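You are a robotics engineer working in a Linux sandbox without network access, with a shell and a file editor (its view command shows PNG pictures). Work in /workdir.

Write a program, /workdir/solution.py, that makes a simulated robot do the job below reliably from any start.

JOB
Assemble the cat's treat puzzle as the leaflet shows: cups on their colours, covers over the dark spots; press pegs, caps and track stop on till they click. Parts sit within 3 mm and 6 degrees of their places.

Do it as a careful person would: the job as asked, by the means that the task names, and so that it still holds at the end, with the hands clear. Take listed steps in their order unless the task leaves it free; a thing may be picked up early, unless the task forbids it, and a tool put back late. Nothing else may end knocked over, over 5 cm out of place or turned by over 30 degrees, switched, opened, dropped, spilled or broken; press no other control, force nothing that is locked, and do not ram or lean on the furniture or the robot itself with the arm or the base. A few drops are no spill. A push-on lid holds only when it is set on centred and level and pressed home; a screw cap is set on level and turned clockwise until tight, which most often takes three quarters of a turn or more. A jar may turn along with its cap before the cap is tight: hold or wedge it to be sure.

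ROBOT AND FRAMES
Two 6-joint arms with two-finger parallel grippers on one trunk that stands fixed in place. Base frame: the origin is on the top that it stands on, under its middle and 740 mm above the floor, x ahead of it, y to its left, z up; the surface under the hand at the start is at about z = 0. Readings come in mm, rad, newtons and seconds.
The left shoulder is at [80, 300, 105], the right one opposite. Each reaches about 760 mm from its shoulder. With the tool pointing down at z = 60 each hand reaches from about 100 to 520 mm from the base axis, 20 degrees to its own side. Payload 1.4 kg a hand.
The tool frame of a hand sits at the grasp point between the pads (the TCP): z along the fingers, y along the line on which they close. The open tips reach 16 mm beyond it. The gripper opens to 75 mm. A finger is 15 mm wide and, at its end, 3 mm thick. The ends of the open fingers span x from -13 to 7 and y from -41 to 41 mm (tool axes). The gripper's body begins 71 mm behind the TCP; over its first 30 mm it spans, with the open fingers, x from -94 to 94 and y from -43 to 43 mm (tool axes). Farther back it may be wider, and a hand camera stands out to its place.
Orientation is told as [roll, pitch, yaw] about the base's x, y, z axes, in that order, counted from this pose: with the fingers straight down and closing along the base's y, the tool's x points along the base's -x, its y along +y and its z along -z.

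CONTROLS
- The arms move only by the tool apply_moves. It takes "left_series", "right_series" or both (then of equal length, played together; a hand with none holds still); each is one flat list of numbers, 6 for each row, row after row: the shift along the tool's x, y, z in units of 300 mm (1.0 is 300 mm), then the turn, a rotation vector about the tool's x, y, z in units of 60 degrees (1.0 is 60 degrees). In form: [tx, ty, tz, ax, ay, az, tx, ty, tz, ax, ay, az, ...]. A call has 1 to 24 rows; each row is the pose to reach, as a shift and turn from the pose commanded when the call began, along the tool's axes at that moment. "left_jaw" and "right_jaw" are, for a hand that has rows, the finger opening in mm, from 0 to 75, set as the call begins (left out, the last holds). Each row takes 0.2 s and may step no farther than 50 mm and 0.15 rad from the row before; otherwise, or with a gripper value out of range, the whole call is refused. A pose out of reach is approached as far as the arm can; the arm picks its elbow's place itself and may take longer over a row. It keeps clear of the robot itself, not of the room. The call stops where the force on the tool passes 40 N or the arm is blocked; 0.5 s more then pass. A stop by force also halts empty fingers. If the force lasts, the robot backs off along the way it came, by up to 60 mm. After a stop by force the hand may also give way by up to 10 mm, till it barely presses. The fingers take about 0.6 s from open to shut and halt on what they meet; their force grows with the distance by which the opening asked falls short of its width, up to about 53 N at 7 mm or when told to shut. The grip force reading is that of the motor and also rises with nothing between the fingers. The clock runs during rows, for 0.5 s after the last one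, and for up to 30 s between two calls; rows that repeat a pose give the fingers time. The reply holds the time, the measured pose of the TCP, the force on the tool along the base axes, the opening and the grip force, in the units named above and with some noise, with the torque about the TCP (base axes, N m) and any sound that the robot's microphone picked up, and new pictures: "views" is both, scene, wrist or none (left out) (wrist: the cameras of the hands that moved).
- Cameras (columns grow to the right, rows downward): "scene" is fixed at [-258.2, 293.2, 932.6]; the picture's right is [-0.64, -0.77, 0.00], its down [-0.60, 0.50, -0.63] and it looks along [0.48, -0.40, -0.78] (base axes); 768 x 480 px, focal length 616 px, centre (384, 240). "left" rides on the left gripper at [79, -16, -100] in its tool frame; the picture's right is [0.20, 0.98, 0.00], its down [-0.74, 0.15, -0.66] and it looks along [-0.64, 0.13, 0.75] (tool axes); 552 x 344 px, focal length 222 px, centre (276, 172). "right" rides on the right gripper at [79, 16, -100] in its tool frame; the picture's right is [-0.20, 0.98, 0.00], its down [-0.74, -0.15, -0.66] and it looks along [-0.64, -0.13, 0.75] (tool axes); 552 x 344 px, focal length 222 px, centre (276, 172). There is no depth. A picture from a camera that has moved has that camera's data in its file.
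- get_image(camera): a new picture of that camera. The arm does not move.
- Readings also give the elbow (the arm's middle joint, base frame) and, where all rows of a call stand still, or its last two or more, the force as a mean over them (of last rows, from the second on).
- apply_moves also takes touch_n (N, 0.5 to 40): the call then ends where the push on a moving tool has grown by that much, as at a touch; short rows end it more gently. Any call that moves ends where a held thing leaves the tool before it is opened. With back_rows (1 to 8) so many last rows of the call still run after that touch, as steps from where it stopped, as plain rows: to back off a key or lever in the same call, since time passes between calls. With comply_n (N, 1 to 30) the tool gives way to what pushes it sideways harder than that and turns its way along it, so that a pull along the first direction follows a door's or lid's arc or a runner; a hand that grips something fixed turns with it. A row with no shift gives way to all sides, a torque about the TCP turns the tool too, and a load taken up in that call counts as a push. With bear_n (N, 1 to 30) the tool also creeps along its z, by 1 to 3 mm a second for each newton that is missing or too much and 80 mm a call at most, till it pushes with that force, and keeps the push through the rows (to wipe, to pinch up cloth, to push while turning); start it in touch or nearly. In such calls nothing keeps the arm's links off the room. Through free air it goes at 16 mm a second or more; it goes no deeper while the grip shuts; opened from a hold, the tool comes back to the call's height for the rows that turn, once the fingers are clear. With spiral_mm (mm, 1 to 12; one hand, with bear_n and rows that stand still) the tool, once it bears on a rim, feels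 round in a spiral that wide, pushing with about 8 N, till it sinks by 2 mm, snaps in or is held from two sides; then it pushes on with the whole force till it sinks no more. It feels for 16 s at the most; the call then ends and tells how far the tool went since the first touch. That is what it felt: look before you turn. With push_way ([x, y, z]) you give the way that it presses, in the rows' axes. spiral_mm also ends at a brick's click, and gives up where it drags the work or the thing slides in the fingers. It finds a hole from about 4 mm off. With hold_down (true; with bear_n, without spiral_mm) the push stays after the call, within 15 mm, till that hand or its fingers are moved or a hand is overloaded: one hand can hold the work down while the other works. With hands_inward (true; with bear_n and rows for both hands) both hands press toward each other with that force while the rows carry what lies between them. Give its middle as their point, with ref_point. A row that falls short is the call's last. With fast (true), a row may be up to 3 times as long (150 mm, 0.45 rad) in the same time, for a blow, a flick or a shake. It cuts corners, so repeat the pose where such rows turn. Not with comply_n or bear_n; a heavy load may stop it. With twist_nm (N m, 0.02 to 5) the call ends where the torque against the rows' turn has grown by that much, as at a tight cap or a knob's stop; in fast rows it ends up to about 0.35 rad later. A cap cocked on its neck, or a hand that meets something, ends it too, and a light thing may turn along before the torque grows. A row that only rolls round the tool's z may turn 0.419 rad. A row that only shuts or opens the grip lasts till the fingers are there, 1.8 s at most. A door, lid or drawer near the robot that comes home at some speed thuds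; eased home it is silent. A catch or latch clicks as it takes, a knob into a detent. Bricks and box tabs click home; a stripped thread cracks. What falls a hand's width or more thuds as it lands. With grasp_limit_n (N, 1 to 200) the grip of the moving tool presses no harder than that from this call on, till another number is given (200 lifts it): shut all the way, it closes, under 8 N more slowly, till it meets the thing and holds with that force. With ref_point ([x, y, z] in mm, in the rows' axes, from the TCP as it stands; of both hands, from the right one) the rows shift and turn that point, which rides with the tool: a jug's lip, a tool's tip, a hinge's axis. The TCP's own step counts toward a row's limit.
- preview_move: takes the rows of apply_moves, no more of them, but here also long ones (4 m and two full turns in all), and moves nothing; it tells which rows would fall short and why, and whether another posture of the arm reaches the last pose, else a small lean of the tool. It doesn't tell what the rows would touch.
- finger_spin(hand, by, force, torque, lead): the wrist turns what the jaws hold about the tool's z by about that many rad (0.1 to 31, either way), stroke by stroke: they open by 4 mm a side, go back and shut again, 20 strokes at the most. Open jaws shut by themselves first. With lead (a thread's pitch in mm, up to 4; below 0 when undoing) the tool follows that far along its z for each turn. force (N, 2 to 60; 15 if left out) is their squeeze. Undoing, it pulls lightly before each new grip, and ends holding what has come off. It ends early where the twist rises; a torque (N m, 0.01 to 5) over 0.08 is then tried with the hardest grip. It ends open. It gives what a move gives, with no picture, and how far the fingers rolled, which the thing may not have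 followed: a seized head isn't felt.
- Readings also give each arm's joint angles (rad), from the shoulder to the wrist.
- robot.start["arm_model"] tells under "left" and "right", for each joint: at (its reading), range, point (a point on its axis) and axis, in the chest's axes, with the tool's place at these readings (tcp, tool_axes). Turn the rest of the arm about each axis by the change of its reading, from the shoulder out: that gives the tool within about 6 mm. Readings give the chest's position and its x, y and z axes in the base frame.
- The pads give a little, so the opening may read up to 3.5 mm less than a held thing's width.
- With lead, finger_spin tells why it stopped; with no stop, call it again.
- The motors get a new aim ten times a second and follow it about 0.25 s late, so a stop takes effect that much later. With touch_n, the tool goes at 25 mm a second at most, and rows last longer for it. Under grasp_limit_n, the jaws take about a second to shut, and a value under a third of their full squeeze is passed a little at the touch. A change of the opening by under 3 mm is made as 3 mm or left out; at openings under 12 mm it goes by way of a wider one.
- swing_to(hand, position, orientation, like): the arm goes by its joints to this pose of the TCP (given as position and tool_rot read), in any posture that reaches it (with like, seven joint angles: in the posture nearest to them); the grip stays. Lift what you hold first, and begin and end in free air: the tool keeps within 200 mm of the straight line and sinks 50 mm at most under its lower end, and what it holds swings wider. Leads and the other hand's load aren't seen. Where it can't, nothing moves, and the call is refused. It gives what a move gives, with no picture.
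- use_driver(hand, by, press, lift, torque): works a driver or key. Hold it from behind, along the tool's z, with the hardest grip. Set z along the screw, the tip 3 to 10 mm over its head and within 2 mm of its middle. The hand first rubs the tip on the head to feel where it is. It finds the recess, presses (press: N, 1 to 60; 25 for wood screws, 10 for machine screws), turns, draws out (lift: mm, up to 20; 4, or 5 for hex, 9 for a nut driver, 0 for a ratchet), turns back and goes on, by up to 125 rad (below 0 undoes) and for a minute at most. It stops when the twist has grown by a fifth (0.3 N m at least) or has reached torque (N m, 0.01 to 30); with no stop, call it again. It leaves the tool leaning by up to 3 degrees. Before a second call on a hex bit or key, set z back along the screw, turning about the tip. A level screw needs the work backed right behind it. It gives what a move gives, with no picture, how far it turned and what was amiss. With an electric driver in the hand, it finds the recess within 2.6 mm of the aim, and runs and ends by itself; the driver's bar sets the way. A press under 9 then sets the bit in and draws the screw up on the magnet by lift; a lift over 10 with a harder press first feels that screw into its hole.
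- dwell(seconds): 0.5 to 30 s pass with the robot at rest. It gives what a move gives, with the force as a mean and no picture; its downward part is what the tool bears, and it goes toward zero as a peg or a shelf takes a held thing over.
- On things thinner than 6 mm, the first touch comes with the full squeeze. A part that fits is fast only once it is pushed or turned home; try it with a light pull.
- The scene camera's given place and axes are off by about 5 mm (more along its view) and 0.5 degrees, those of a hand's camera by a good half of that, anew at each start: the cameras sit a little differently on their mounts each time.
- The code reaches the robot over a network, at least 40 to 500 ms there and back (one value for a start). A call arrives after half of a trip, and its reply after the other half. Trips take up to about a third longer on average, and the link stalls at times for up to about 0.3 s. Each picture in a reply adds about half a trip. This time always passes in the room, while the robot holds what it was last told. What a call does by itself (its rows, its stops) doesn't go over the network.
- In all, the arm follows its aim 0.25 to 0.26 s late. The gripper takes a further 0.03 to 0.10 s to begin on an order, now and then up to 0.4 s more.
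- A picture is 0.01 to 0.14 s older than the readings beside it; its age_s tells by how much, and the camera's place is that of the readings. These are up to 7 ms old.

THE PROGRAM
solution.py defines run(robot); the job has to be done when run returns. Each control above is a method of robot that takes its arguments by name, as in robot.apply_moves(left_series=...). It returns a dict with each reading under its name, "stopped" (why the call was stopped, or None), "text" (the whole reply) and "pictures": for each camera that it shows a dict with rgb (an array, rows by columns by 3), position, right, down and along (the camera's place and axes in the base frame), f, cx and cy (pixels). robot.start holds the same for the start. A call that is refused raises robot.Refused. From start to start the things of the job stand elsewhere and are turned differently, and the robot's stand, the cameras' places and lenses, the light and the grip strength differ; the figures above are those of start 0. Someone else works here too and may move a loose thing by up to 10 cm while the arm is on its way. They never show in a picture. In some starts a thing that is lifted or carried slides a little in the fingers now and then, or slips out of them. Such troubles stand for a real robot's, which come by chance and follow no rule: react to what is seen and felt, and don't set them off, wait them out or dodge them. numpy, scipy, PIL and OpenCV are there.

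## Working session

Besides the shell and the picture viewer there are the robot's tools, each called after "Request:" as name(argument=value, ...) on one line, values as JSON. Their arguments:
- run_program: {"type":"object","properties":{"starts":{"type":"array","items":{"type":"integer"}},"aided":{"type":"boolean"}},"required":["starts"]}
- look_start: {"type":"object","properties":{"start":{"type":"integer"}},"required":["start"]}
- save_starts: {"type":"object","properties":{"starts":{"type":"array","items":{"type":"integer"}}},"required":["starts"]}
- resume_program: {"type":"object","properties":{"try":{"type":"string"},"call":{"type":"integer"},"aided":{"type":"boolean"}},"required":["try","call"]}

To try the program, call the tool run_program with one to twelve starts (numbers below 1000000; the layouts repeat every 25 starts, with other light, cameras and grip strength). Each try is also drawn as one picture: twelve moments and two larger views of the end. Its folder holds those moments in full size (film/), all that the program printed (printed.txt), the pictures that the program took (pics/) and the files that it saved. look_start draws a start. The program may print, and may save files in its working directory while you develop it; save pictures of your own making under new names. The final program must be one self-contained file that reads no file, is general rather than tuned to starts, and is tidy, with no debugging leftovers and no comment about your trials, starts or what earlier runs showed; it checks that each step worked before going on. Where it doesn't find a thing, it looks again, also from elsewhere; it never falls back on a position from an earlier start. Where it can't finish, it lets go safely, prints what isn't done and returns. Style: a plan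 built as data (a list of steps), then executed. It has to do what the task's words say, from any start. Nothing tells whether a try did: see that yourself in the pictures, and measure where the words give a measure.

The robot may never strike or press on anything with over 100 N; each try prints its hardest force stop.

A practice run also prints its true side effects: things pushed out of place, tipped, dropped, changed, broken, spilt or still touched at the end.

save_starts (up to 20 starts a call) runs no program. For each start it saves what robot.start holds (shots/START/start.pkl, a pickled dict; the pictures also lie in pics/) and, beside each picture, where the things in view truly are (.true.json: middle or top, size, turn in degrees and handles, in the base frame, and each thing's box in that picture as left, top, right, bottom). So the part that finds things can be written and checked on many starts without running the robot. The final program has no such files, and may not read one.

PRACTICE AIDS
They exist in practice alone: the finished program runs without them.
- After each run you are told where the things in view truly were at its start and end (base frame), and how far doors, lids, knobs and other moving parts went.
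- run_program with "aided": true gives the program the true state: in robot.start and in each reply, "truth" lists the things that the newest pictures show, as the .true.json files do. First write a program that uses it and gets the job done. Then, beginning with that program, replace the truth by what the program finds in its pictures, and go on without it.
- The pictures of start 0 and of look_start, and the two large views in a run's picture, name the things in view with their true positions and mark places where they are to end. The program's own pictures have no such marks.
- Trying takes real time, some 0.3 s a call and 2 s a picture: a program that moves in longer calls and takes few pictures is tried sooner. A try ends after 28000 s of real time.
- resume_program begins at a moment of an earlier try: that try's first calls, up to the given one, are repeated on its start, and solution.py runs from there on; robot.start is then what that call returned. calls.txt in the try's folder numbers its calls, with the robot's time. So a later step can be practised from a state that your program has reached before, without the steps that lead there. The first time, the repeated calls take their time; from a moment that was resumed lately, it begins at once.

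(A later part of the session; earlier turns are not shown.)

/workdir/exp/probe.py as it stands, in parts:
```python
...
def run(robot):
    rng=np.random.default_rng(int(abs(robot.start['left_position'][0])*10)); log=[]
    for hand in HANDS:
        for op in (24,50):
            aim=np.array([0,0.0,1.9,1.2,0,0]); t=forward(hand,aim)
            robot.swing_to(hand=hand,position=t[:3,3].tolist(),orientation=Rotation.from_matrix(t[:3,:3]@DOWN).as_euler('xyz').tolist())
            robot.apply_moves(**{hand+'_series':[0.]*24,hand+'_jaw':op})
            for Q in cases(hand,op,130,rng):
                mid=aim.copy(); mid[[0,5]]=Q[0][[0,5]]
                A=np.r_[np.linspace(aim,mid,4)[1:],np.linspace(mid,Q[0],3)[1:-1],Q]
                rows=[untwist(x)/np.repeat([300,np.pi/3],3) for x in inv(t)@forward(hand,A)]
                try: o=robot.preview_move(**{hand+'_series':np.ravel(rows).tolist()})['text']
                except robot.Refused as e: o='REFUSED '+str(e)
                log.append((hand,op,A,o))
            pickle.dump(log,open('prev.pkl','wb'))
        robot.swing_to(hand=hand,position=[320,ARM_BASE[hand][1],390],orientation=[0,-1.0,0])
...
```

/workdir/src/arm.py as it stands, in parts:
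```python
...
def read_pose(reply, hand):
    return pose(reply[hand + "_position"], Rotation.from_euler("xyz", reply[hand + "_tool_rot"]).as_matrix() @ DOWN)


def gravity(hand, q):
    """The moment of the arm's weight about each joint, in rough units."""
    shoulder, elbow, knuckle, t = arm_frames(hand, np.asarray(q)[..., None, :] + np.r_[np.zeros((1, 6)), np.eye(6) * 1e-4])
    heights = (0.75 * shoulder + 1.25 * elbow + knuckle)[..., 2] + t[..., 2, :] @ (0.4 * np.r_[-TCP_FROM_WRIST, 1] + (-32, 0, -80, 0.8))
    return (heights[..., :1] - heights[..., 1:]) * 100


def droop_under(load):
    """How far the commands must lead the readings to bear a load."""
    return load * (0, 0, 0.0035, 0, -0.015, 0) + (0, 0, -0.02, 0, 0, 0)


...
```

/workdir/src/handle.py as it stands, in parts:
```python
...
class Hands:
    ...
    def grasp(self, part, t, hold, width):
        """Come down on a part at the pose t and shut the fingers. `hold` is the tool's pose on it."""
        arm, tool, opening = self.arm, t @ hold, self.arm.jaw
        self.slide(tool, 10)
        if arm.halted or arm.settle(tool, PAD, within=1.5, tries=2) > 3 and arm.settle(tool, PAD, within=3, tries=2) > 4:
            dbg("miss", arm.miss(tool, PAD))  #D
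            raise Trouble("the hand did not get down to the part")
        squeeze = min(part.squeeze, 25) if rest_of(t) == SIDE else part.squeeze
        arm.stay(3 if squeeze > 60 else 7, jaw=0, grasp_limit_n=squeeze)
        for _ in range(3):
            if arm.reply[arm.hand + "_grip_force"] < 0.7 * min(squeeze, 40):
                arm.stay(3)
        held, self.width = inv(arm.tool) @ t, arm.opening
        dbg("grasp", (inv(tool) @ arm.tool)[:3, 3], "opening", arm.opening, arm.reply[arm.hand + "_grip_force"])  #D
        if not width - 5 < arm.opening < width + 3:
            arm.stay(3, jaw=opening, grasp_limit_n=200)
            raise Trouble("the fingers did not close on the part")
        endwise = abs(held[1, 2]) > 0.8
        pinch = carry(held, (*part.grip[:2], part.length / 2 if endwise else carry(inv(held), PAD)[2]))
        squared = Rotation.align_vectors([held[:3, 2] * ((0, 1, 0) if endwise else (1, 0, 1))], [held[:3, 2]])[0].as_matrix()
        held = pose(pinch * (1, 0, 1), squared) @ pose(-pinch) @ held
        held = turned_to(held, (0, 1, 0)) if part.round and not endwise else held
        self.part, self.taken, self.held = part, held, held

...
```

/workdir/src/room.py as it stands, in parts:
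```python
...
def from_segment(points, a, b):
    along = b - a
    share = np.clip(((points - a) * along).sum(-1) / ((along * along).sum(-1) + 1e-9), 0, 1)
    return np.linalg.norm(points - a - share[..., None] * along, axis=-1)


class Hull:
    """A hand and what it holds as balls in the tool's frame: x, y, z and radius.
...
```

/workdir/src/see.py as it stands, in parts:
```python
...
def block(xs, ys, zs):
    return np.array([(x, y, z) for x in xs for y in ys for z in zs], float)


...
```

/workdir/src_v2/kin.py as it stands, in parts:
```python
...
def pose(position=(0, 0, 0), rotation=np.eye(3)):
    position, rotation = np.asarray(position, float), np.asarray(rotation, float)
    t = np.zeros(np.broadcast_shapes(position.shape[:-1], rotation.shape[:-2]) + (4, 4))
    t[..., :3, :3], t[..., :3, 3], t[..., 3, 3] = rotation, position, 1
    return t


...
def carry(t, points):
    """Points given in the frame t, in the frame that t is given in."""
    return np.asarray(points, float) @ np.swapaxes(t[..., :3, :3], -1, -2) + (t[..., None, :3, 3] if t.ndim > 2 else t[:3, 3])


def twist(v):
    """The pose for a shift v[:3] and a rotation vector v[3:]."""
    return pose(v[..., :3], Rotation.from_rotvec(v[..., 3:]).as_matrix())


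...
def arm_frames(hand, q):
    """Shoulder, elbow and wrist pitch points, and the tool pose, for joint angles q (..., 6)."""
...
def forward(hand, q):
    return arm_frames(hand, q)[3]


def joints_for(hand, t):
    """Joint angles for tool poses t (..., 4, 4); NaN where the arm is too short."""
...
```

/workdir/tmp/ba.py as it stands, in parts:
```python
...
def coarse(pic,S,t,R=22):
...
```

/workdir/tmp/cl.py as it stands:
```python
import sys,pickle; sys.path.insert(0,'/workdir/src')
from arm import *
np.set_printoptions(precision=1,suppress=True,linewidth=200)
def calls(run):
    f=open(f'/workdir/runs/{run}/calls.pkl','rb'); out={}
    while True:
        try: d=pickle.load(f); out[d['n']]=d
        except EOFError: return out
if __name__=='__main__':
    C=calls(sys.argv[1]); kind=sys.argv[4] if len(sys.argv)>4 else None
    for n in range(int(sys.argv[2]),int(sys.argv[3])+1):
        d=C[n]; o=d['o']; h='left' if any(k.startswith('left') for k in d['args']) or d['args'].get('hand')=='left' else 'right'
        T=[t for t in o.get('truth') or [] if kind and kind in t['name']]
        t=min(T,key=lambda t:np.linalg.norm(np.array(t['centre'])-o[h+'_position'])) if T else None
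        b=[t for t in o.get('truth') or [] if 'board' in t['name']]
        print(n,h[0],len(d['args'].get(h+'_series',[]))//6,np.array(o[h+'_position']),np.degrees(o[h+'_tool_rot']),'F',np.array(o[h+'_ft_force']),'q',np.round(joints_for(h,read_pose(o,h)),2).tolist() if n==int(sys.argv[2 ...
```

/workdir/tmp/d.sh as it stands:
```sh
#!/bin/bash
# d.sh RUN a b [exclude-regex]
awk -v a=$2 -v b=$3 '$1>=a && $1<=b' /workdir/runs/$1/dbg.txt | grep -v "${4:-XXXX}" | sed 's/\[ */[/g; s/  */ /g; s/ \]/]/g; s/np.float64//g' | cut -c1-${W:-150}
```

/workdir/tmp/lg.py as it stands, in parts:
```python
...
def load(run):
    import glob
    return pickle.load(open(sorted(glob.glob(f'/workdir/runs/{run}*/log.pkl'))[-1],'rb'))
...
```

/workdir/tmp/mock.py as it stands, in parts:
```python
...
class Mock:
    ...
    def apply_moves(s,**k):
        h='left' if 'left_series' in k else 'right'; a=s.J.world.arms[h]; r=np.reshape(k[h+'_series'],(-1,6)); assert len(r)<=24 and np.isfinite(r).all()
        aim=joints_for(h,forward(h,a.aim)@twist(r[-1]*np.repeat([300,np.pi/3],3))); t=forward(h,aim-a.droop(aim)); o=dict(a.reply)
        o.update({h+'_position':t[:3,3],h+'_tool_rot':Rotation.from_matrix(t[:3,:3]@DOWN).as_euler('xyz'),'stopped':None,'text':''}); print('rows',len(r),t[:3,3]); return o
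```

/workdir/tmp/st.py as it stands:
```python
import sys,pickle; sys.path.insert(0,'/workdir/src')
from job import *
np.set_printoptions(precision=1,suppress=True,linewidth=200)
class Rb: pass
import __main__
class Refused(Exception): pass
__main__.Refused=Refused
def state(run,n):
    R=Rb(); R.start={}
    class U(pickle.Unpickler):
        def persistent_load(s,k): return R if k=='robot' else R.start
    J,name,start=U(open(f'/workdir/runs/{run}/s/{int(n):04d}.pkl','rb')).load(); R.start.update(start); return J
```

```bash
cd /workdir/tmp; cat > g1.py <<'E'
from st import *
from cl import calls
import sys
run=sys.argv[1]; C=calls(run)
for n in map(int,sys.argv[2:]):
    d=C[n]; o=d['o']; h='left' if any(k.startswith('left') for k in d['args']) else 'right'
    q=joints_for(h,read_pose(o,h)); op=o[h+'_opening']
    H=Hull(h,op)
    turret = pose((*ARM_BASE[h], 0), rot(2, q[0])); upper = turret @ pose((20, 0, 105), rot(1, q[1]))
    def parts(q):
        turret = pose((*ARM_BASE[h], 0), rot(2, q[0])); upper = turret @ pose((20, 0, 105), rot(1, q[1])); tool=forward(h,q); out=[]
        for frame, a, b, radius in [(pose((*ARM_BASE[h], 0)), (1, -70, 43), (1, 70, 43), 34),(turret, (-12, 0, 81), (3, 0, 104), 53), (upper, (-10, 0, 0), (-50, 0, 260), 48)]:
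            p=carry(inv(frame)@tool,H.coarse[:,:3]); g=from_segment(p,np.array(a),np.array(b))-H.coarse[:,3]-radius; out.append((round(g.min(),1),H.coarse[g.argmin()].round().tolist()))
        return out
    qc=q+droop_under(gravity(h,q))
    print(n,np.round(q,2).tolist(),np.array(o[h+'_position']),op); print('   read',parts(q)); print('   cmd',[p[0] for p in parts(qc)]); print('   ',[l for l in o['text'].split('\n') if 'reach' in l])
E
python g1.py 025_start14 356 357 358 362 363 364 530 534; cat selfc2.py
```

```text
356 [0.17, -0.07, 2.37, 1.36, 0.23, 0.62] [ 128.  -224.3   68.1] 35.0
   read [(np.float64(13.7), [4.0, -20.0, 7.0, 9.0]), (np.float64(16.1), [1.0, -24.0, -27.0, 15.0]), (np.float64(15.0), [1.0, -24.0, -27.0, 15.0])]
   cmd [np.float64(15.4), np.float64(17.5), np.float64(16.4)]
    []
357 [0.16, -0.04, 2.4, 1.3, 0.23, 0.61] [ 127.8 -225.8   55.3] 35.0
   read [(np.float64(9.6), [4.0, -20.0, 7.0, 9.0]), (np.float64(17.2), [2.0, -36.0, -58.0, 14.0]), (np.float64(15.4), [2.0, -36.0, -58.0, 14.0])]
   cmd [np.float64(11.5), np.float64(18.8), np.float64(17.0)]
    ["right hand out of reach, approached as far as the arm can: row 3 (row 3: the arm would meet the robot's body; short by 19.0 mm and 0.0 rad)"]
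358 [0.16, -0.04, 2.4, 1.3, 0.23, 0.61] [ 127.7 -225.8   55.3] 35.0
   read [(np.float64(9.5), [4.0, -20.0, 7.0, 9.0]), (np.float64(17.1), [2.0, -36.0, -58.0, 14.0]), (np.float64(15.3), [2.0, -36.0, -58.0, 14.0])]
   cmd [np.float64(11.4), np.float64(18.7), np.float64(16.9)]
    ["right hand out of reach, approached as far as the arm can: row 1 (row 1: the arm would meet the robot's body; short by 15.0 mm and 0.017 rad)"]
362 [0.18, -0.07, 2.37, 1.36, 0.23, 0.62] [ 126.3 -224.4   68.2] 40.0
   read [(np.float64(11.6), [4.0, -22.0, 7.0, 9.0]), (np.float64(12.9), [1.0, -27.0, -27.0, 15.0]), (np.float64(11.8), [1.0, -27.0, -27.0, 15.0])]
   cmd [np.float64(13.2), np.float64(14.3), np.float64(13.2)]
    []
363 [0.18, -0.07, 2.37, 1.36, 0.23, 0.62] [ 126.3 -224.4   68.2] 40.0
   read [(np.float64(11.6), [4.0, -22.0, 7.0, 9.0]), (np.float64(12.9), [1.0, -27.0, -27.0, 15.0]), (np.float64(11.8), [1.0, -27.0, -27.0, 15.0])]
   cmd [np.float64(13.2), np.float64(14.3), np.float64(13.2)]
    ["right hand out of reach, approached as far as the arm can: row 1 (row 1: the arm would meet the robot's body; short by 7.0 mm and 0.0 rad)"]
364 [0.18, -0.07, 2.37, 1.36, 0.23, 0.62] [ 126.2 -224.4   68.2] 40.0
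   read [(np.float64(11.5), [4.0, -22.0, 7.0, 9.0]), (np.float64(12.9), [1.0, -27.0, -27.0, 15.0]), (np.float64(11.7), [1.0, -27.0, -27.0, 15.0])]
   cmd [np.float64(13.1), np.float64(14.3), np.float64(13.1)]
    ["right hand out of reach, approached as far as the arm can: row 1 (row 1: the arm would meet the robot's body; short by 18.0 mm and 0.017 rad)"]
530 [0.02, -0.0, 2.39, 1.36, 0.32, 0.45] [ 126.5 -228.9   68.9] 34.7
   read [(np.float64(11.5), [4.0, -19.0, 7.0, 9.0]), (np.float64(11.0), [1.0, -24.0, -27.0, 15.0]), (np.float64(10.4), [1.0, -24.0, -27.0, 15.0])]
   cmd [np.float64(13.5), np.float64(12.7), np.float64(12.1)]
    ["right hand out of reach, approached as far as the arm can: row 2 (row 2: the arm would meet the robot's body; short by 3.0 mm and 0.017 rad)"]
534 [-0.0, -0.02, 2.4, 1.36, 0.33, 0.44] [ 126.6 -229.4   69.5] 39.7
   read [(np.float64(10.4), [4.0, -22.0, 7.0, 9.0]), (np.float64(7.9), [1.0, -27.0, -27.0, 15.0]), (np.float64(7.3), [1.0, -27.0, -27.0, 15.0])]
   cmd [np.float64(12.4), np.float64(9.5), np.float64(8.9)]
    ["right hand out of reach, approached as far as the arm can: row 3 (row 3: the arm would meet the robot's body; short by 5.0 mm and 0.017 rad)"]
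exec(open('selfc.py').read().split("names=[")[0])
q=np.array([d[1] for d in D]); ok=(T[:,1,3]*sg>-60)&(T[:,0,3]>-30)
S,E,K,T,sg,Bs,y,q=[a[ok] for a in (S,E,K,T,sg,Bs,y,q)]; D=[d for d,o in zip(D,ok) if o]; print(len(D))
P0=dict(by=50,bx0=8,bx1=-94,bz0=-65,bz1=-101,cx=82,cy=19,cz=-110,cr=18,sr=12,mr=33,wr=40,forer=35,
 baser=20,baseh=50,shr=45,shz=105,shout=20,upr=44,poler=22,polex=-115,footr=45,footh=57,plx=40,ply=105,plh=57,plc=0,plt=0.0,poley=0,pole0=28,upx=0,upz=0)
def clear(p):
    sp=[]
    for s in(-1,1):
        for z,n,f,o,_,_ in FINGER[[1,2,3,4,5,6]]:
            z=min(z,16); sp+=[((n,s*(37.5+o),z),0,'fing'),((f,s*(37.5+.8*o),z),0,'fing'),(((n+f)/2,s*(37.5+.9*o),z),0,'fing')]
        for x in np.linspace(p['bx0'],p['bx1'],4):
            for z in (p['bz0'],p['bz1']): sp+=[((x,s*p['by'],z),0,'body'),((x,s*p['by']/3,z),0,'body')]
    sp+=[((-44,0,-125),p['mr'],'mot'),((-44,0,-166),p['wr'],'wrist'),((p['cx'],p['cy'],p['cz']),p['cr'],'cam'),((p['cx']/2,p['cy']/2,p['cz']),p['sr'],'stalk')]
    V=np.array([s[0] for s in sp],float); R=np.array([s[1] for s in sp]+[p['forer']]*3); N=[s[2] for s in sp]+['fore']*3
    V=V[None]*np.c_[0*sg+1,-sg,0*sg+1][:,None]; V=np.einsum('nij,nkj->nki',T[:,:3,:3],V)+T[:,None,:3,3]
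    V=np.concatenate([V,np.stack([K,.7*K+.3*E,.4*K+.6*E],1)],1)
    z=np.array([0,0,1.]); S2=Bs+(S-Bs)*[p['shout']/20,p['shout']/20,p['shz']/105]
    ob=[(Bs,Bs+z*p['baseh'],p['baser'],'base'),(S2,S2+z*.1,p['shr'],'sh'),(S,E,p['upr'],'up'),(0*Bs+[p['pole0'],0,0],0*Bs+[p['polex'],p['poley'],400],p['poler'],'pole'),(0*Bs,0*Bs+z*p['footh'],p['footr'],'foot')]
    c=[seg(V,a[:,None],b[:,None])-R-r for a,b,r,m in ob]; c[2][:,-3:]=99
    d=np.abs(V-Bs[:,None]-[p['plc'],0,0])-[p['plx'],p['ply'],p['plh']]; d[...,1]+=V[...,2]*p['plt']; c.append(np.linalg.norm(np.maximum(d,0),axis=-1)+np.minimum(d.max(-1),0)-R)
    return np.concatenate(c,1).T,[n+'-'+m for m in [o[3] for o in ob]+['plate'] for n in N]
exec('keys'+open('selfc.py').read().split("\nkeys")[1])
```

```bash
cd /workdir/tmp; cat > g2.py <<'E'
from st import *
from cl import calls
import sys
run=sys.argv[1]; C=calls(run)
for n in map(int,sys.argv[2:]):
    d=C[n]; o=d['o']; h='left' if any(k.startswith('left') for k in d['args']) else 'right'
    q=joints_for(h,read_pose(o,h)); op=o[h+'_opening']
    S,E,K,T=arm_frames(h,q); B=np.r_[ARM_BASE[h],0]
    print(n,'S',S-B,'E',E-B,'K',K-B,'W',carry(T,-TCP_FROM_WRIST)-B,'cam',carry(T,(79,16,-100))-B,'tips',carry(T,[(0,-op/2,16),(0,op/2,16)])-B, 'body',(carry(T,block((8,-94),(-50,50),(-65,)))-B).round().tolist())
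E
python g2.py 025_start14 357 363 530 534; python - <<'E'
import pickle
L=pickle.load(open('/workdir/runs/024_start14/prev.pkl','rb'))
for l in L[:3]: print(l[3][:600]); print()
E
ls -t *.py | head -12
```

```text
357 S [ 19.7   3.2 105. ] E [  9.8   1.6 368.8] K [222.   36.5 236.9] W [185.6  30.5 172.8] cam [ 69.1 109.1 178.9] tips [[51.6 61.1 44. ]
 [67.5 92.  39.6]] body [[73.0, 24.0, 121.0], [118.0, 113.0, 108.0], [147.0, -21.0, 67.0], [192.0, 67.0, 55.0]]
363 S [ 19.7   3.6 105. ] E [  2.2   0.4 368.4] K [221.2  40.  249.7] W [184.8  33.4 185.6] cam [ 67.7 111.1 191.6] tips [[49.1 60.1 57.3]
 [66.9 95.5 52.1]] body [[72.0, 26.0, 134.0], [116.0, 115.0, 121.0], [146.0, -19.0, 81.0], [191.0, 69.0, 68.0]]
530 S [ 20.    0.3 105. ] E [ 19.2   0.3 369. ] K [230.2   3.8 230.9] W [187.6   3.1 170.4] cam [ 77.2  86.4 196. ] tips [[48.9 61.  56.8]
 [66.4 90.9 56.1]] body [[72.0, 11.0, 125.0], [122.0, 98.0, 123.0], [140.0, -30.0, 61.0], [190.0, 57.0, 59.0]]
534 S [ 20.   -0.1 105. ] E [ 15.9  -0.1 369. ] K [227.7  -0.9 232.1] W [185.5  -0.7 171.3] cam [ 76.2  84.  196.9] tips [[47.7 58.8 57.1]
 [68.2 92.8 57. ]] body [[71.0, 10.0, 125.0], [122.0, 96.0, 125.0], [138.0, -31.0, 61.0], [190.0, 55.0, 61.0]]
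left hand would fall short: row 3, 4, 5, 6, 7, 8, 9, 10, 11, 12, 13, 14, 15, 16, 17, 18, 19, 20, 21, 22, 23 (row 3: the arm would meet the robot's body; short by 17.0 mm and 0.087 rad; no clear posture reaches the last pose from here)

left hand would fall short: row 7, 8, 9, 10, 11, 12, 13, 14, 15, 16, 17, 18, 19, 20, 21, 22, 23 (row 7: the arm would meet the robot's body; short by 4.0 mm and 0.0 rad; no clear posture reaches the last pose from here)

every row is in reach

g2.py
g1.py
bf2.py
mc.py
why3.py
sc6.py
sc5.py
sc4.py
sc3.py
why2.py
why.py
st.py
```

```bash
cd /workdir/tmp; W=170 ./d.sh 025_start20 94 130 "board \|held \|sink\|press\|aimed" | head -20; grep -n "=====" ../runs/025_start17/dbg.txt | tail -2;  W=150 ./d.sh 025_start17 480 694 "held \|sink\|press\|aimed\|search orange \[\]" | awk '/peg 7/{f=1} f' | head -70
```

```text
94 shoved 60.5 0.0 [60.4 -1.2 0.3] true [59.8 -1. 2.] t1 y-1
96 shoved 47.5 0.0 [52.1 0.4 -0.8] true [50.7 0.6 1.] t1 y0
97 shoved 40.1 0.0 [40.8 -1.1 -1.] true [39.8 -1. 1.] t0 y0
98 shoved 28.8 0.0 [31.2 -0.9 -1.1] true [30.8 -0.5 1.] t0 y0
99 shoved 6.2 0.0 [8.1 -0.7 -1.2] true [6.7 -0.7 1.] t0 y0
100 shoved -1.1 0.0 [0.7 -0.9 -1.] true [-0.3 -0.1 1.] t0 y0
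102 DONE 89/107 c0.73 [-0.3 -0.6 0.] true [-0.3 -0.1 0.] t0 y0
102 ===== track stop clock 331 cpu 57
102 take right cost 57.3 lean -36 roll 6 open 38 [542.8 -670. 9.7] 1
103 part ['0/74'] [0. 0. -0.] axis 103 ('true', array([-89.2, -7. , -0.3]), -165.0, 90)
103 TROUBLE the part is not where it was
105 search black [(array([635., -673., 10.]), (0.31))]
106 search black [(array([635., -667., 10.]), (1.31))]
106 take right cost 71.9 lean -52 roll 9 open 42 [634.6 -667.1 9.8] 1
107 part ['84/86'] [2.6 3.9 -1.4] axis 105 ('true', array([2.3, -1.2, -1.5]), -165.0, 90)
107 end 42 ratio 0.11
107 TROUBLE there is no way to take the part
109 TROUBLE there is no way to take the part
111 TROUBLE there is no way to take the part
112 TROUBLE there is no way to take the part
395:420 ===== peg 6 clock 898 cpu 101
430:463 ===== peg 7 clock 982 cpu 108
```

```bash
cd /workdir/tmp; W=150 ./d.sh 025_start17 463 694 "held \|sink\|press\|aimed\|search orange \[\]" | cut -c1-140 | head -60
```

```text
463 board 111/151 [323.4 -200.9 269.9]
463 DONE 43/44 c0.99 [0.4 0.3 -0.] true [-0. 42. 0.5] t0
463 ===== peg 7 clock 982 cpu 108
463 take right cost 59.1 lean 28 roll -6 open 30 [515.4 -631. 8.2] 1
465 part ['50/52', '34/53'] [-0.2 -0.4 0.] axis 58 ('true', array([-2.1, -2.6, 0.5]), 58.0, 94)
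467 table at -0.8
469 grasp [-0. 0.8 -0.8] opening 16.4 25.6
474 down at -0.7
476 take right cost 21.3 lean 37 roll 0 open 31 [438.7 -583.1 8.4] 1
477 part ['52/53', '42/53'] [-0.5 -2. -0.1] axis -138 ('true', array([-1.9, -1.2, 0.6]), 174.0, 94)
479 table at -0.0
481 grasp [0.2 0.5 0.9] opening 16.1 21.2
483 TROUBLE the part slipped out
484 !! right joints allow a turn about the tool's z of: [0.349, -0.873] / heard: thud
491 search orange [(array([415., -372., 53.]), (0.06))]
492 search orange [(array([415., -372., 53.]), (0.06)), (array([304., -358., 38.]), (0.0))]
492 search orange [(array([415., -372., 53.]), (0.06)), (array([304., -358., 38.]), (0.0))]
492 search orange [(array([415., -372., 53.]), (0.06)), (array([304., -358., 38.]), (0.0))]
493 search orange [(array([345., -269., 38.]), (0.16)), (array([415., -372., 53.]), (0.06)), (array([304., -358., 38.]), (0.0))]
495 search orange [(array([345., -269., 38.]), (0.16)), (array([302., -164., 38.]), (0.1)), (array([415., -372., 53.]), (0.06))]
497 search orange [(array([345., -269., 38.]), (0.16)), (array([302., -164., 38.]), (0.1)), (array([415., -372., 53.]), (0.06))]
499 search orange [(array([345., -269., 38.]), (0.16)), (array([302., -164., 38.]), (0.1)), (array([415., -372., 53.]), (0.06))]
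500 search orange [(array([345., -269., 38.]), (0.16)), (array([393., -378., 38.]), (0.13)), (array([302., -165., 38.]), (0.1))]
502 search orange [(array([345., -269., 38.]), (0.16)), (array([393., -378., 38.]), (0.13)), (array([302., -165., 38.]), (0.1))]
505 search orange [(array([345., -269., 38.]), (0.16)), (array([393., -378., 38.]), (0.13)), (array([302., -165., 38.]), (0.1))]
506 search orange [(array([345., -269., 38.]), (0.16)), (array([393., -378., 38.]), (0.13)), (array([302., -165., 38.]), (0.1))]
507 search orange [(array([345., -269., 38.]), (0.16)), (array([393., -378., 38.]), (0.13)), (array([302., -165., 38.]), (0.1))]
508 search orange [(array([345., -269., 38.]), (0.16)), (array([298., -189., 38.]), (0.14)), (array([393., -378., 38.]), (0.13))]
508 search orange [(array([345., -269., 38.]), (0.16)), (array([298., -189., 38.]), (0.14)), (array([393., -378., 38.]), (0.13))]
509 search orange [(array([345., -269., 38.]), (0.16)), (array([298., -189., 38.]), (0.14)), (array([393., -378., 38.]), (0.13))]
510 search orange [(array([345., -269., 38.]), (0.16)), (array([298., -189., 38.]), (0.14)), (array([393., -378., 38.]), (0.13))]
511 search orange [(array([345., -269., 38.]), (0.16)), (array([298., -189., 38.]), (0.14)), (array([393., -378., 38.]), (0.13))]
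512 search orange [(array([345., -269., 38.]), (0.16)), (array([298., -189., 38.]), (0.14)), (array([393., -378., 38.]), (0.13))]
513 search orange [(array([345., -269., 38.]), (0.16)), (array([298., -189., 38.]), (0.14)), (array([393., -378., 38.]), (0.13))]
514 search orange [(array([345., -269., 38.]), (0.16)), (array([298., -189., 38.]), (0.14)), (array([393., -378., 38.]), (0.13))]
517 search orange [(array([345., -269., 38.]), (0.16)), (array([298., -189., 38.]), (0.14)), (array([393., -378., 38.]), (0.13))]
518 search orange [(array([345., -269., 38.]), (0.16)), (array([298., -189., 38.]), (0.14)), (array([393., -378., 38.]), (0.13))]
519 search orange [(array([345., -269., 38.]), (0.16)), (array([298., -189., 38.]), (0.14)), (array([393., -378., 38.]), (0.13))]
521 search orange [(array([345., -269., 38.]), (0.16)), (array([298., -189., 38.]), (0.14)), (array([393., -378., 38.]), (0.13))]
523 search orange [(array([345., -269., 38.]), (0.16)), (array([298., -189., 38.]), (0.14)), (array([393., -378., 38.]), (0.13))]
525 TROUBLE no such part was found
528 search orange [(array([269., -200., 38.]), (0.22)), (array([399., -49., 38.]), (0.1)), (array([298., -90., 38.]), (0.01))]
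529 search orange [(array([262., -195., 53.]), (0.55)), (array([387., -53., 38.]), (0.31)), (array([398., -278., 38.]), (0.05))]
530 search orange [(array([263., -194., 53.]), (0.71)), (array([387., -53., 38.]), (0.31)), (array([411., -201., 38.]), (0.07))]
530 take right cost 3.4 lean 0 roll 0 open 31 [263. -194.3 53.3] 0
531 part ['18/37'] [-3.3 14.7 0.] axis -0 ('true', array([-118.3, 105.4, -0.5]), -65.0, 1)
531 TROUBLE the part is not where it was
535 search orange [(array([409., -361., 38.]), (0.37)), (array([270., -197., 38.]), (0.16)), (array([409., -280., 38.]), (0.02))]
536 search orange [(array([409., -361., 38.]), (0.37)), (array([258., -53., 44.]), (0.28)), (array([270., -197., 38.]), (0.16))]
538 search orange [(array([409., -361., 38.]), (0.37)), (array([258., -53., 44.]), (0.28)), (array([270., -197., 38.]), (0.16))]
538 search orange [(array([409., -361., 38.]), (0.37)), (array([258., -53., 44.]), (0.28)), (array([270., -197., 38.]), (0.16))]
538 search orange [(array([409., -361., 38.]), (0.37)), (array([258., -53., 44.]), (0.28)), (array([270., -197., 38.]), (0.16))]
538 take right cost 66.8 lean 12 roll 7 open 35 [408.7 -360.5 38.4] 1
540 part ['24/56', '26/56'] [4.9 -37.1 -0.] axis 86 ('true', array([34. , 1.8, -10.3]), 114.0, 1)
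540 take right cost 62.7 lean -4 roll -7 open 26 [412.3 -351.5 38.4] 1
541 part ['23/59', '19/57'] [3.1 7.1 -0.] axis 85 ('true', array([37.4, 8.9, -10.3]), 114.0, 1)
541 TROUBLE the part is not where it was
544 search orange [(array([274., -205., 38.]), (0.0))]
545 search orange [(array([387., -339., 44.]), (0.11)), (array([409., -309., 38.]), (0.09)), (array([274., -205., 38.]), (0.0))]
546 search orange [(array([387., -339., 44.]), (0.11)), (array([409., -309., 38.]), (0.09)), (array([274., -205., 38.]), (0.0))]
```

```bash
cd /workdir/tmp; python cl.py 025_start17 481 485 peg | cut -c1-200; python - <<'E'
from cl import *
C=calls('025_start17'); last=None
for n,d in C.items():
    b=[t for t in d['o'].get('truth') or [] if 'board' in t['name']]
    if b:
        c=(*b[0]['centre'][:2],b[0]['yaw'])
        if last is None or np.abs(np.subtract(c,last)).max()>2: print(n,c); last=c
E
W=150 ./d.sh 025_start17 546 640 "held \|sink\|press\|aimed\|search orange" | cut -c1-140 | head -30;  python cl.py 025_start14 423 427 peg | cut -c1-200
```

```text
481 r 7 [ 434.3 -588.2   16.2] [   1.4   35.2 -136.2] F [ 0.2  0.9 -0.1] q [-0.94, 0.91, 1.17, 1.13, 0.61, 1.43] 16.1 ([443.0, -580.0, 9.0], 95) [325.0, -200.0]
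482 r 5 [ 434.2 -587.8   55.6] [   1.7   35.  -135.9] F [-0.5 -0.1 -1.2] q  16.1 ([443.0, -581.0, 48.0], 94) [325.0, -200.0]
483 r 18 [ 451.3 -583.5  199.6] [  24.3   -8.2 -131.4] F [ 0.3 -0.5  1. ] q  0.5 ([378.0, -358.0, 49.0], 1) [325.0, -200.0]
484 r 2 [ 451.2 -583.6  199.9] [  24.4   -8.3 -131.4] F [ 2.4 -1.3  1.9] q  24.5 ([378.0, -358.0, 49.0], 1) [325.0, -200.0]
485 r 3 [ 451.3 -584.1  204.4] [  24.4   -8.3 -131.4] F [-2.8  1.7 -1.6] q  24.5 ([378.0, -358.0, 49.0], 1) [325.0, -200.0]
1 (325.0, -200.0, -90.0)
612 (325.0, -197.0, -90.0)
613 (363.0, -250.0, -97.0)
575 take right cost 73.7 lean -44 roll 5 open 48 [333.2 -320.1 38.4] 1
578 part ['21/64', '22/63'] [29.7 -32.7 0.2] axis 117 ('true', array([-13.4, 6. , -10.1]), 98.0, 0)
578 TROUBLE the part is not where it was
604 take right cost 27.7 lean -45 roll 0 open 31 [308.5 -283.8 38.4] 1
607 part ['23/43', '7/52', '48/59'] [1.4 -3. -10.] axis -1 ('true', array([-23.9, 36. , -0.5]), 98.0, 0)
607 take right cost 5.0 lean 0 roll 0 open 31 [333.1 -286. 53.2] 0
608 part ['42/44'] [0.8 -0.4 0.] axis -178 ('true', array([-23.1, 35.6, -0.5]), 98.0, 0)
611 grasp [0.1 0.4 0.6] opening 16.6 53.1
613 !! right joints allow a turn about the tool's z of: [0.175, -4.014] / heard: pop, thud
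613 board 3/168 [323.7 -200.9 269.9]
613 board 9/171 20 [323.7 -200.9 269.9]
613 board 19/339 inf [323.7 -200.9 269.9]
613 TROUBLE the board is not in sight
617 down at 0.2
619 take right cost 2.0 lean 0 roll 0 open 31 [360.1 -501.6 23.2] 0
620 part ['45/45'] [1.1 2.1 -0.] axis -90 ('true', array([-34.8, -85.5, -30.5]), 106.0, 1)
622 grasp [-0.6 0.5 0.1] opening 16.5 52.8
624 board 6/185 [323.7 -200.9 269.9]
624 board 49/200 20 [323.7 -200.9 269.9]
624 board 8/172 inf [323.7 -200.9 269.9]
624 TROUBLE the board is not in sight
628 down at -0.8
630 take right cost 2.0 lean 0 roll 0 open 31 [359.3 -499.7 23.2] 0
632 part ['41/44'] [-0.8 0.6 0.] axis -104 ('true', array([-37.5, -85.1, -30.5]), 106.0, 1)
636 grasp [-0.1 1. 2.1] opening 16.9 53.0
639 board 3/170 [323.7 -200.9 269.9]
639 board 59/197 20 [323.7 -200.9 269.9]
639 board 13/274 inf [323.7 -200.9 269.9]
639 TROUBLE the board is not in sight
423 r 7 [ 247.  -343.4   25.6] [ 5.5 40.  58. ] F [-0.2  0.1 -0.7] q [0.24, 0.43, 2.07, 1.25, -0.39, -0.62] 16.4 ([236.0, -348.0, 8.0], 94) [325.0, 100.0]
424 r 5 [ 249.6 -342.5   65.4] [ 5.  39.7 58. ] F [-0.2 -0.7 -1.5] q  16.4 ([239.0, -347.0, 48.0], 94) [325.0, 100.0]
425 r 21 [ 126.9 -109.8   53.5] [  2.4 -53.8 135.4] F [0.2 1.1 0.2] q  0.0 ([153.0, -129.0, 8.0], 94) [325.0, 100.0]
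426 r 2 [ 127.2 -109.7   53.4] [  2.5 -53.7 135.2] F [-0.4  0.1  0. ] q  25.1 ([154.0, -128.0, 8.0], 94) [325.0, 100.0]
427 r 5 [ 127.9 -110.6   97.9] [  2.7 -53.8 134.9] F [-0.4  0.2 -1.7] q  25.1 ([154.0, -128.0, 8.0], 94) [325.0, 100.0]
```

```bash
cd /workdir/src; cat world.py spot.py
```

```text
from find import *

# ---------------------------------------------------------------- what is known of the table
PARKED = np.array([0.0, -0.35, 1.25, 1.2, 0.0, 0.0])
KINDS = {  # where the fingers hold it, its width there, its length, the squeeze (N), and how many turns look alike
    "slider": ((0, 0, 22.5), 18, 32, 200, 2), "stop": ((0, 0, 30), 20, 42, 200, 24), "cover": ((44, 0, 17), 13.6, 26, 200, 1),
    "cap": ((0, 0, 8), 22, 18, 200, 24), "peg": ((0, 0, 21), 17.3, 37, 200, 24), "cup": ((0, 0, 33), 44, 44, 30, 24)}


class Part:
    """A part: its pose `t` in the base frame, or in the board's frame once it is mounted."""

    def __init__(self, kind, colour, t=None):
        self.kind, self.colour, self.t = kind, colour, t
        self.shapes = part_shapes(kind, colour)
        self.points = np.concatenate([s.points for s in self.shapes])
        self.edges = [Shape(self.points, None)] if kind == "cap" else [Shape(s.points, None) for s in self.shapes]
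        grip, self.width, self.length, self.squeeze, self.symmetry = KINDS[kind]
        self.grip, self.round = np.array(grip, float), self.symmetry == 24
        self.mounted = self.lost = self.fallen = False
        self.goal, self.failures = None, 0

    def middle(self):
        return carry(self.t, self.points.mean(0))

    def resting(self, place, yaw, tilt, level=0.0):
        """Its pose on a level surface with the grip point over `place`, tipped by `tilt` toward `yaw`."""
        axes = rot(2, yaw) @ rot(1, tilt)
        height = level - ((self.points - self.grip) @ rot(1, tilt)[2]).min()
        place = np.asarray(place, float)[..., :2]
        return pose(np.concatenate([place, np.full(place.shape[:-1] + (1,), height)], -1) - axes @ self.grip, axes)

    def rests(self, fallen, level):
        """The poses in which it may lie on a level surface."""
        lying = {"peg": 94, "stop": 90}.get(self.kind)
        tilts = (0, lying or 90, 180) if fallen else (0, lying) if lying else (0,)
        turns = {tilt: 24 if tilt % 180 else 24 // self.symmetry for tilt in tilts}
        return [self.resting((0, 0), k * np.pi / 12, deg(tilt), level) for tilt, count in turns.items() for k in range(count)]


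def in_own_axes(t, shift, turn, pivot=None):
    """A covariance in the pose's own axes, from standard deviations along the outer axes and about them (through a pivot)."""
    axes = np.kron(np.eye(2), t[:3, :3])
    if pivot is not None:
        axes[3:, :3] = np.cross(np.eye(3), t[:3, 3] - pivot) @ t[:3, :3]
    return axes.T @ np.diag(np.r_[np.broadcast_to(shift, 3), np.broadcast_to(turn, 3)] ** 2) @ axes


class World:
    def __init__(self, robot):
        self.robot = robot
        self.gauge = Gauge(robot.start)
        self.arms = {hand: Arm(robot, hand, self.gauge) for hand in HANDS}
        self.parts = []
        self.leaflet = []
        self.blocked = []

    def loose(self, colour=None):
        return [part for part in self.parts if not part.mounted and colour in (None, part.colour)]

    def leaflet_bodies(self):
        """The leaning leaflet as steps, with a margin."""
        return [carry(t, block((z * 0.53 - 22, 200), (-222, 222), (z + 10,))) for z in range(0, 270, 10) for t in self.leaflet]

    def level_at(self, place):
        """The height of the surface at a place: the board's top or the table."""
        return BOARD_TOP * (np.abs(carry(inv(self.gauge.board()), place)[:2]) < (180, 100)).all()

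    def in_place(self, part, t, picture):
        """The edges of a part at the pose t on the board, above the board's top; what stands before it is masked in the picture."""
        eye = inv(picture.stance.camera()) @ self.gauge.board()
        far = np.linalg.norm(carry(eye @ t, part.points.mean(0)))
        bodies = [carry(eye @ p.t, s.points) for p in self.parts if p.mounted and p is not part for s in p.shapes]
        masks = [b for b in bodies if np.linalg.norm(b.mean(0)) < far - 10]
        edges = [Shape(np.maximum(s.points, (-99, -99, -t[2, 3])), None) for s in part.edges]
        if part.kind == "slider" and t[2, 3] < 4:
            masks += [carry(eye, rail) for rail in RAILS]
            edges = [Shape(edges[1].points * (1, 1, 0) + (0, 0, 12), None, solid=False), edges[2],
                     Shape(block((-22, 22), (-11.5, 11.5), (0, 12)), None, solid=False, weight=0.5)]
        picture.blind = picture.blind | picture.cover(masks)
        return edges

    def gripper_mask(self, picture, hand, opening):
        tool = inv(self.gauge.mount(hand))
        return cv2.dilate(picture.cover([carry(tool, s.points) for s in gripper_shapes(opening)]), np.ones((5, 5), np.uint8))

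    def picture(self, arm, held=()):
        """The hand's newest picture, with the gripper and what it holds masked out."""
        if arm.hand not in arm.reply["pictures"]:
            arm.stay(look=True)
        picture = Picture(arm.reply["pictures"][arm.hand])
        picture.stance = arm.stance()
        tool = inv(self.gauge.mount(arm.hand))
        picture.blind = self.gripper_mask(picture, arm.hand, arm.opening)
        picture.hidden = cv2.dilate(picture.blind | picture.cover([carry(tool, points) for points in held]), np.ones((7, 7), np.uint8))
        return picture

    def sight_fingers(self, arm, picture):
        """Learn where the camera sits from where it sees the fingers."""
        def model(x):
            return inv(self.gauge.mount(arm.hand, x))

        guess, slope = self.gauge.expect(model)
        spread = slope @ self.gauge.cov @ slope.T
        fit = fit_outline(picture, gripper_shapes(arm.opening), guess, spread, (10, 6, 4, 2.5, 2), hidden=0 * picture.hidden, noise=2.5)
        if fit.share > 0.55:
            self.gauge.learn(model, guess, spread, fit)
        return fit

    def fit_board(self, picture, reach=0):
        """Fit the board's outline in a hand's picture; with a reach (pixels), it may lie that far off."""
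        def model(x):
            return inv(picture.stance.camera(x)) @ self.gauge.board(x)

        shapes = BOARD + [Shape(carry(p.t, s.points), p.colour, weight=0) for p in self.parts if p.mounted for s in p.shapes]
        guess, slope = self.gauge.expect(model)
        spread = slope @ self.gauge.cov @ slope.T
        if reach == np.inf:
            camera = picture.stance.camera()
            _, x, y, yaw = match_board(picture, camera, self.gauge.x[-1] + deg(np.arange(-12, 13, 3)))
            fit = fit_outline(picture, shapes, guess, spread, (12, 9, 6, 4, 2.5, 2), inv(camera) @ pose((x, y, BOARD_TOP), rot(2, yaw)))
        elif reach:
            start = slide_onto_edges(picture, shapes, guess, reach, turns=deg([-4, -2, 0, 2, 4]))
            fit = fit_outline(picture, shapes, guess, spread, (9, 6, 4, 2.5, 2), start)
        else:
            fit = fit_outline(picture, shapes, guess, spread)
        marks = fit.borne_out[fit.owners < len(BOARD) - len(RAILS) - 1]
        fit.lesson = (model, guess, spread)
        fit.trusted = fit.agree >= 60 and (fit.share > 0.45 or marks.sum() > 30 + 0.45 * len(marks)) or fit.agree >= 30 and fit.share > 0.8
        return fit

    def sight_board(self, picture, reach=0):
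        fit = self.fit_board(picture, reach)
        if fit.trusted:
            self.gauge.learn(*fit.lesson, fit)
        return fit

    def sight_part(self, picture, shapes, t, shift, turn, reach=0):
        """Fit a part's shapes near the pose t (base frame), given how far off that may be."""
        def model(x):
            return inv(picture.stance.camera(x)) @ t

        guess, slope = self.gauge.expect(model)
        spread = slope @ self.gauge.cov @ slope.T + in_own_axes(t, shift, turn)
        start = slide_onto_edges(picture, shapes, guess, reach, picture.blind) if reach else guess
        fit = fit_outline(picture, shapes, guess, spread, (5, 3, 2, 2), start, picture.blind)
        fit.pose = picture.stance.camera() @ fit.t
        return fit
from world import *

# ---------------------------------------------------------------- spotting loose parts
KIND_OF = {"teal": "slider", "black": "stop", "purple": "cover", "white": "cap", "orange": "peg", **dict.fromkeys(WELLS, "cup")}


def rod(a, b, radius):
    """A box round the line from a to b: its pose and half sizes."""
    along = unit(np.subtract(b, a) + 1e-6)
    across = unit(np.cross(along, (0.3, 0.9, 0.1)))
    return pose(np.add(a, b) / 2, np.c_[across, np.cross(along, across), along]), (radius, radius, np.linalg.norm(np.subtract(b, a)) / 2 + radius / 2)


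def scenery(world, hand, q):
    """Boxes round the robot and the leaflet."""
    boxes = [rod((28, 0, 0), (-112, 0, 400), 32), rod((0, 0, 0), (0, 0, 60), 52)]
    boxes += [(t @ pose(rotation=rot(1, deg(28))) @ pose((0, 0, 150)), (7, 215, 154)) for t in world.leaflet]
    for name, base in ARM_BASE.items():
        shoulder, elbow, knuckle, tool = world.gauge.frames(name, q if name == hand else PARKED)
        boxes += [(pose((*base, 0)), (43, 106, 12)), rod((*base, 20), (*base, 110), 52), rod(shoulder, elbow, 45), rod(elbow, knuckle, 50)]
        if name != hand:
            boxes.append(rod(knuckle, tool[:3, 3], 95))
    return boxes


def behind(picture, camera, boxes):
    """Which pixels look at one of the boxes."""
    rays = picture.rays(np.stack(np.meshgrid(np.arange(0.5, picture.width, 2), np.arange(0.5, picture.height, 2)), -1)).astype(np.float32)
    hit = np.zeros(rays.shape[:2], bool)
    for t, half in boxes:
        local = inv(t) @ camera
        ways = rays @ local[:3, :3].T.astype(np.float32) + 1e-9
        ends = [(side * np.array(half) - local[:3, 3]).astype(np.float32) / ways for side in (-1, 1)]
        hit |= np.maximum(np.minimum(*ends).max(-1), 0) < np.maximum(*ends).min(-1)
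    return cv2.resize(hit.astype(np.uint8), (picture.width, picture.height), interpolation=cv2.INTER_NEAREST)


def on_plane(picture, camera, pixel, height):
    way = camera[:3, :3] @ picture.rays(pixel)
    return camera[:3, 3] + way * (height - camera[2, 3]) / min(way[2], -1e-3)


def colour_mask(picture, colour, hidden):
    """The pixels that may belong to a part of this colour; white and black are judged against their surroundings."""
    if colour not in ("white", "black"):
        return (likeness(picture.hsv, colour) > 0.4) & (hidden == 0)
    value = picture.hsv[..., 2]
    grey = cv2.inpaint(cv2.resize((value * 255).astype(np.uint8), None, fx=0.25, fy=0.25), hidden[::4, ::4], 2, cv2.INPAINT_TELEA)
    ratio = value * 255 / (cv2.resize(cv2.medianBlur(grey, 25), value.shape[::-1]) + 1.0)
    if colour == "white":
        mask = (ratio > 1.1) & (picture.hsv[..., 1] < 0.33)
    else:
        mask = (ratio < 0.55) & (picture.hsv[..., 1] * value < 0.1)
    return cv2.morphologyEx((mask & (hidden == 0)).astype(np.uint8), cv2.MORPH_OPEN, np.ones((3, 3), np.uint8)) > 0


def overlap(picture, part, seen_at, blob, hidden, corner):
    """How well the part's shadow image covers a blob in a window, and how far the blob's middle lies from its middle."""
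    drawn = np.zeros(blob.shape, np.uint8)
    for shape in part.shapes:
        if shape.solid:
            pixels = picture.hull(carry(seen_at, shape.points))[1] - corner
            cv2.fillConvexPoly(drawn, np.round(pixels * 8).astype(np.int32), 1, shift=3)
    whole = drawn.sum()
    drawn = (drawn > 0) & (hidden == 0)
    if drawn.sum() < max(0.45 * whole, 8):
        return 0.0, np.zeros(2)
    return (drawn & blob).sum() / (drawn | blob).sum(), (np.argwhere(blob).mean(0) - np.argwhere(drawn).mean(0))[::-1]


def spot(world, picture, colours, fallen=False):
    """The loose parts of these colours that a picture shows; with `fallen`, in any way of lying and on the board too."""
    camera, board = picture.stance.camera(), world.gauge.board()
    boxes = scenery(world, picture.stance.hand, picture.stance.joints())
    if fallen:
        alike = [s.points for s in BOARD if s.colour in colours or (s.colour == "brown" and "black" in colours)]
        alike += [carry(p.t, s.points) for p in world.parts if p.mounted for s in p.shapes]
        hidden = cv2.dilate(picture.cover([carry(inv(camera) @ board, points) for points in alike]), np.ones((3, 3), np.uint8))
    else:
        hidden = behind(picture, camera, [(board @ pose((0, 0, -14)), (184, 104, 18)), (board @ pose((-88, TRACK, 5)), (94, 32, 8))])
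    hidden = np.pad(((hidden | picture.hidden | behind(picture, camera, boxes)) > 0).astype(np.uint8), 60, constant_values=1)
    found = []
    for colour in colours:
        mask = colour_mask(picture, colour, hidden[60:-60, 60:-60])
        count, labels, stats, middles = cv2.connectedComponentsWithStats(cv2.morphologyEx(mask.astype(np.uint8), cv2.MORPH_CLOSE, np.ones((3, 3), np.uint8)))
        labels = np.pad(labels, 60)
        for n in range(1, count):
            part = Part(KIND_OF[colour], colour)
            level = world.level_at(on_plane(picture, camera, middles[n], BOARD_TOP + 12)) if fallen else 0.0
            place = on_plane(picture, camera, middles[n], level + 12)
            far = np.linalg.norm(place - camera[:3, 3])
            scale = picture.f / carry(inv(camera), place)[2]
            size = stats[n, 4] / scale ** 2 / np.ptp(part.points, axis=0)[[0, 2]].prod()
            if not (far < 520 and camera[2, 3] - level > 0.33 * far and -60 < place[0] < 725 and 0.2 < size < 4 and stats[n, 4] > 30):
                continue
            corner, pad = stats[n, :2], min(int(25 * scale), 60)
            window = np.s_[corner[1] + 60 - pad:corner[1] + 60 + stats[n, 3] + pad, corner[0] + 60 - pad:corner[0] + 60 + stats[n, 2] + pad]
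            blob, tries = labels[window] == n, []
            for t in part.rests(fallen, level):
                pixel = middles[n]
                for _ in range(2):
                    middle = carry(t, part.points).mean(0)
                    t = shifted(t, on_plane(picture, camera, pixel, middle[2]) - middle)
                    score, off = overlap(picture, part, inv(camera) @ t, blob, hidden[window], corner - pad)
                    pixel = pixel + off
                tries.append((score, t))
            tries.sort(key=lambda o: -o[0])
            fits = [world.sight_part(picture, part.shapes, t, (5, 5, 0.3), (0.003, 0.003, 0.2)) for score, t in tries[:4] if score > max(0.4, tries[0][0] - 0.1)]
            if fits:
                fit = max(fits, key=lambda f: f.agree * f.share)
                match = overlap(picture, part, fit.t, blob, hidden[window], corner - pad)[0]
                part.t, part.far, part.worth = fit.pose, far, ramp(match, 0.3 if part.kind == "cup" else 0.4, 0.8) * ramp(fit.share, 0.3, 0.8)
                found.append(part)
    return found


def wrong_way_round(picture, part, seen_at):
    """Whether the end of a round part that faces the camera belies its pose: one end has a dark hole, the other none."""
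    hollow, rings = (part.length, ((3, 6, 9), (20.2, 20.8))) if part.kind == "cup" else (0, ((1, 2, 2.8), (6.3, 7)))
    for z, outward in ((0, -1), (part.length, 1)):
        middle, rim = [picture.project(carry(seen_at, lathe([(r, z) for r in radii], sides=16))) for radii in rings]
        if -outward * unit(carry(seen_at, (0, 0, z))) @ seen_at[:3, 2] > 0.45 and picture.at(picture.blind, rim).mean() < 0.3:
            ratio = np.median(picture.at(picture.soft, middle).sum(1)) / np.median(picture.at(picture.soft, rim).sum(1) + 1e-3)
            dbg("end", z, "ratio %.2f" % ratio)  #D
            return ratio > 0.85 if z == hollow else ratio < (0.45 if part.kind == "stop" else 0.7)
    return False


def tally(sightings, colour, others):
    """Gather the sightings of one colour into parts, the surest first, leaving out those where another part lies."""
    groups = []
    for part in sorted((p for p in sightings if p.colour == colour), key=lambda p: -p.worth):
        near = [g for g in groups if np.linalg.norm(g[0].middle() - part.middle()) < 22]
        if near:
            near[0].append(part)
        elif all(np.linalg.norm(p.middle() - part.middle()) > (p.width + part.width) * 0.55 for p in others):
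            groups.append([part])
    parts = []
    for group in groups:
        weights = np.array([(p.worth + 0.01) / p.far ** 2 for p in group])
        axes = np.array([p.t[:3, 2 if p.round else 0] for p in group])
        best = group[(((axes @ axes.T > 0.95) + np.eye(len(group)) / 9) @ weights).argmax()]
        part = Part(best.kind, colour, shifted(best.t, (np.average([p.middle() for p in group], 0, weights) - best.middle()) * (1, 1, 0)))
        part.worth = sum(p.worth for p in group)
        parts.append(part)
    return sorted(parts, key=lambda p: -p.worth)
```

```bash
cd /workdir/tmp; cat > g3.py <<'E'
from cl import *
import glob
Z=[]
for run in sorted(glob.glob('/workdir/runs/02[235]_start*')):
    run=run.split('/')[-1]; C=calls(run); prev=None; zz=[]
    for n,d in C.items():
        a=d['args']; h='left' if 'left_series' in a else 'right' if 'right_series' in a else None
        if h and prev and prev.get(h+'_grip_force',0)>15 and 8<prev[h+'_opening']<50 and h+'_jaw' not in a:
            r=np.reshape(a[h+'_series'],(-1,6)); t=read_pose(prev,h)@twist(r*np.repeat([300,np.pi/3],3))
            zz+=list(t[:,2,3]) if len(r)>4 else []
            if d['o'][h+'_opening']<prev[h+'_opening']/2: print(run,n,'slip; rows',len(r),'z',t[:,2,3].round().astype(int).tolist(),'end',np.round(d['o'][h+'_position']),'op',prev[h+'_opening'],'dt',round(d['o']['clock']-prev['clock'],1), 'thud' in C[n+1]['o']['text']+d['o']['text'])
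        prev=d['o'] if 'left_position' in d['o'] else prev
    Z+=zz
print(len(Z),np.percentile(Z,[10,25,50,75,90,97]))
E
python g3.py; grep -c "SLID" ../runs/02[235]_start*/dbg.txt | tr '\n' ' ' | sed 's/..\/runs\///g; s/\/dbg.txt//g'; grep -l "slipped" ../runs/*/printed.txt
```

```text
023_start17 103 slip; rows 15 z [76, 85, 79, 73, 72, 71, 70, 69, 68, 68, 67, 66, 55, 39, 39] end [ 337. -456.   82.] op 19.3 dt 2.0 False
025_start14 425 slip; rows 21 z [75, 97, 123, 116, 113, 110, 107, 106, 105, 105, 106, 109, 112, 116, 122, 129, 138, 106, 62, 48, 48] end [ 127. -110.   54.] op 16.4 dt 5.5 False
025_start17 483 slip; rows 18 z [67, 81, 92, 104, 131, 162, 196, 224, 198, 173, 144, 119, 98, 81, 68, 58, 48, 48] end [ 451. -584.  200.] op 16.1 dt 3.1 True
13326 [ 53.4  63.9  85.  116.1 159.5 204.5]
022_start14:0 022_start15:4 022_start16:2 022_start8:1 023_start14:1 023_start17:1 023_start18:2 023_start19:2 023_start20:1 023_start21:0 025_start14:0 025_start17:4 025_start18:3 025_start20:1 025_start21:1 025_start22:1 ../runs/019_start1/printed.txt
../runs/020_start2/printed.txt
../runs/020_start7/printed.txt
../runs/022_start15/printed.txt
../runs/023_start17/printed.txt
../runs/025_start14/printed.txt
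../runs/025_start17/printed.txt
```

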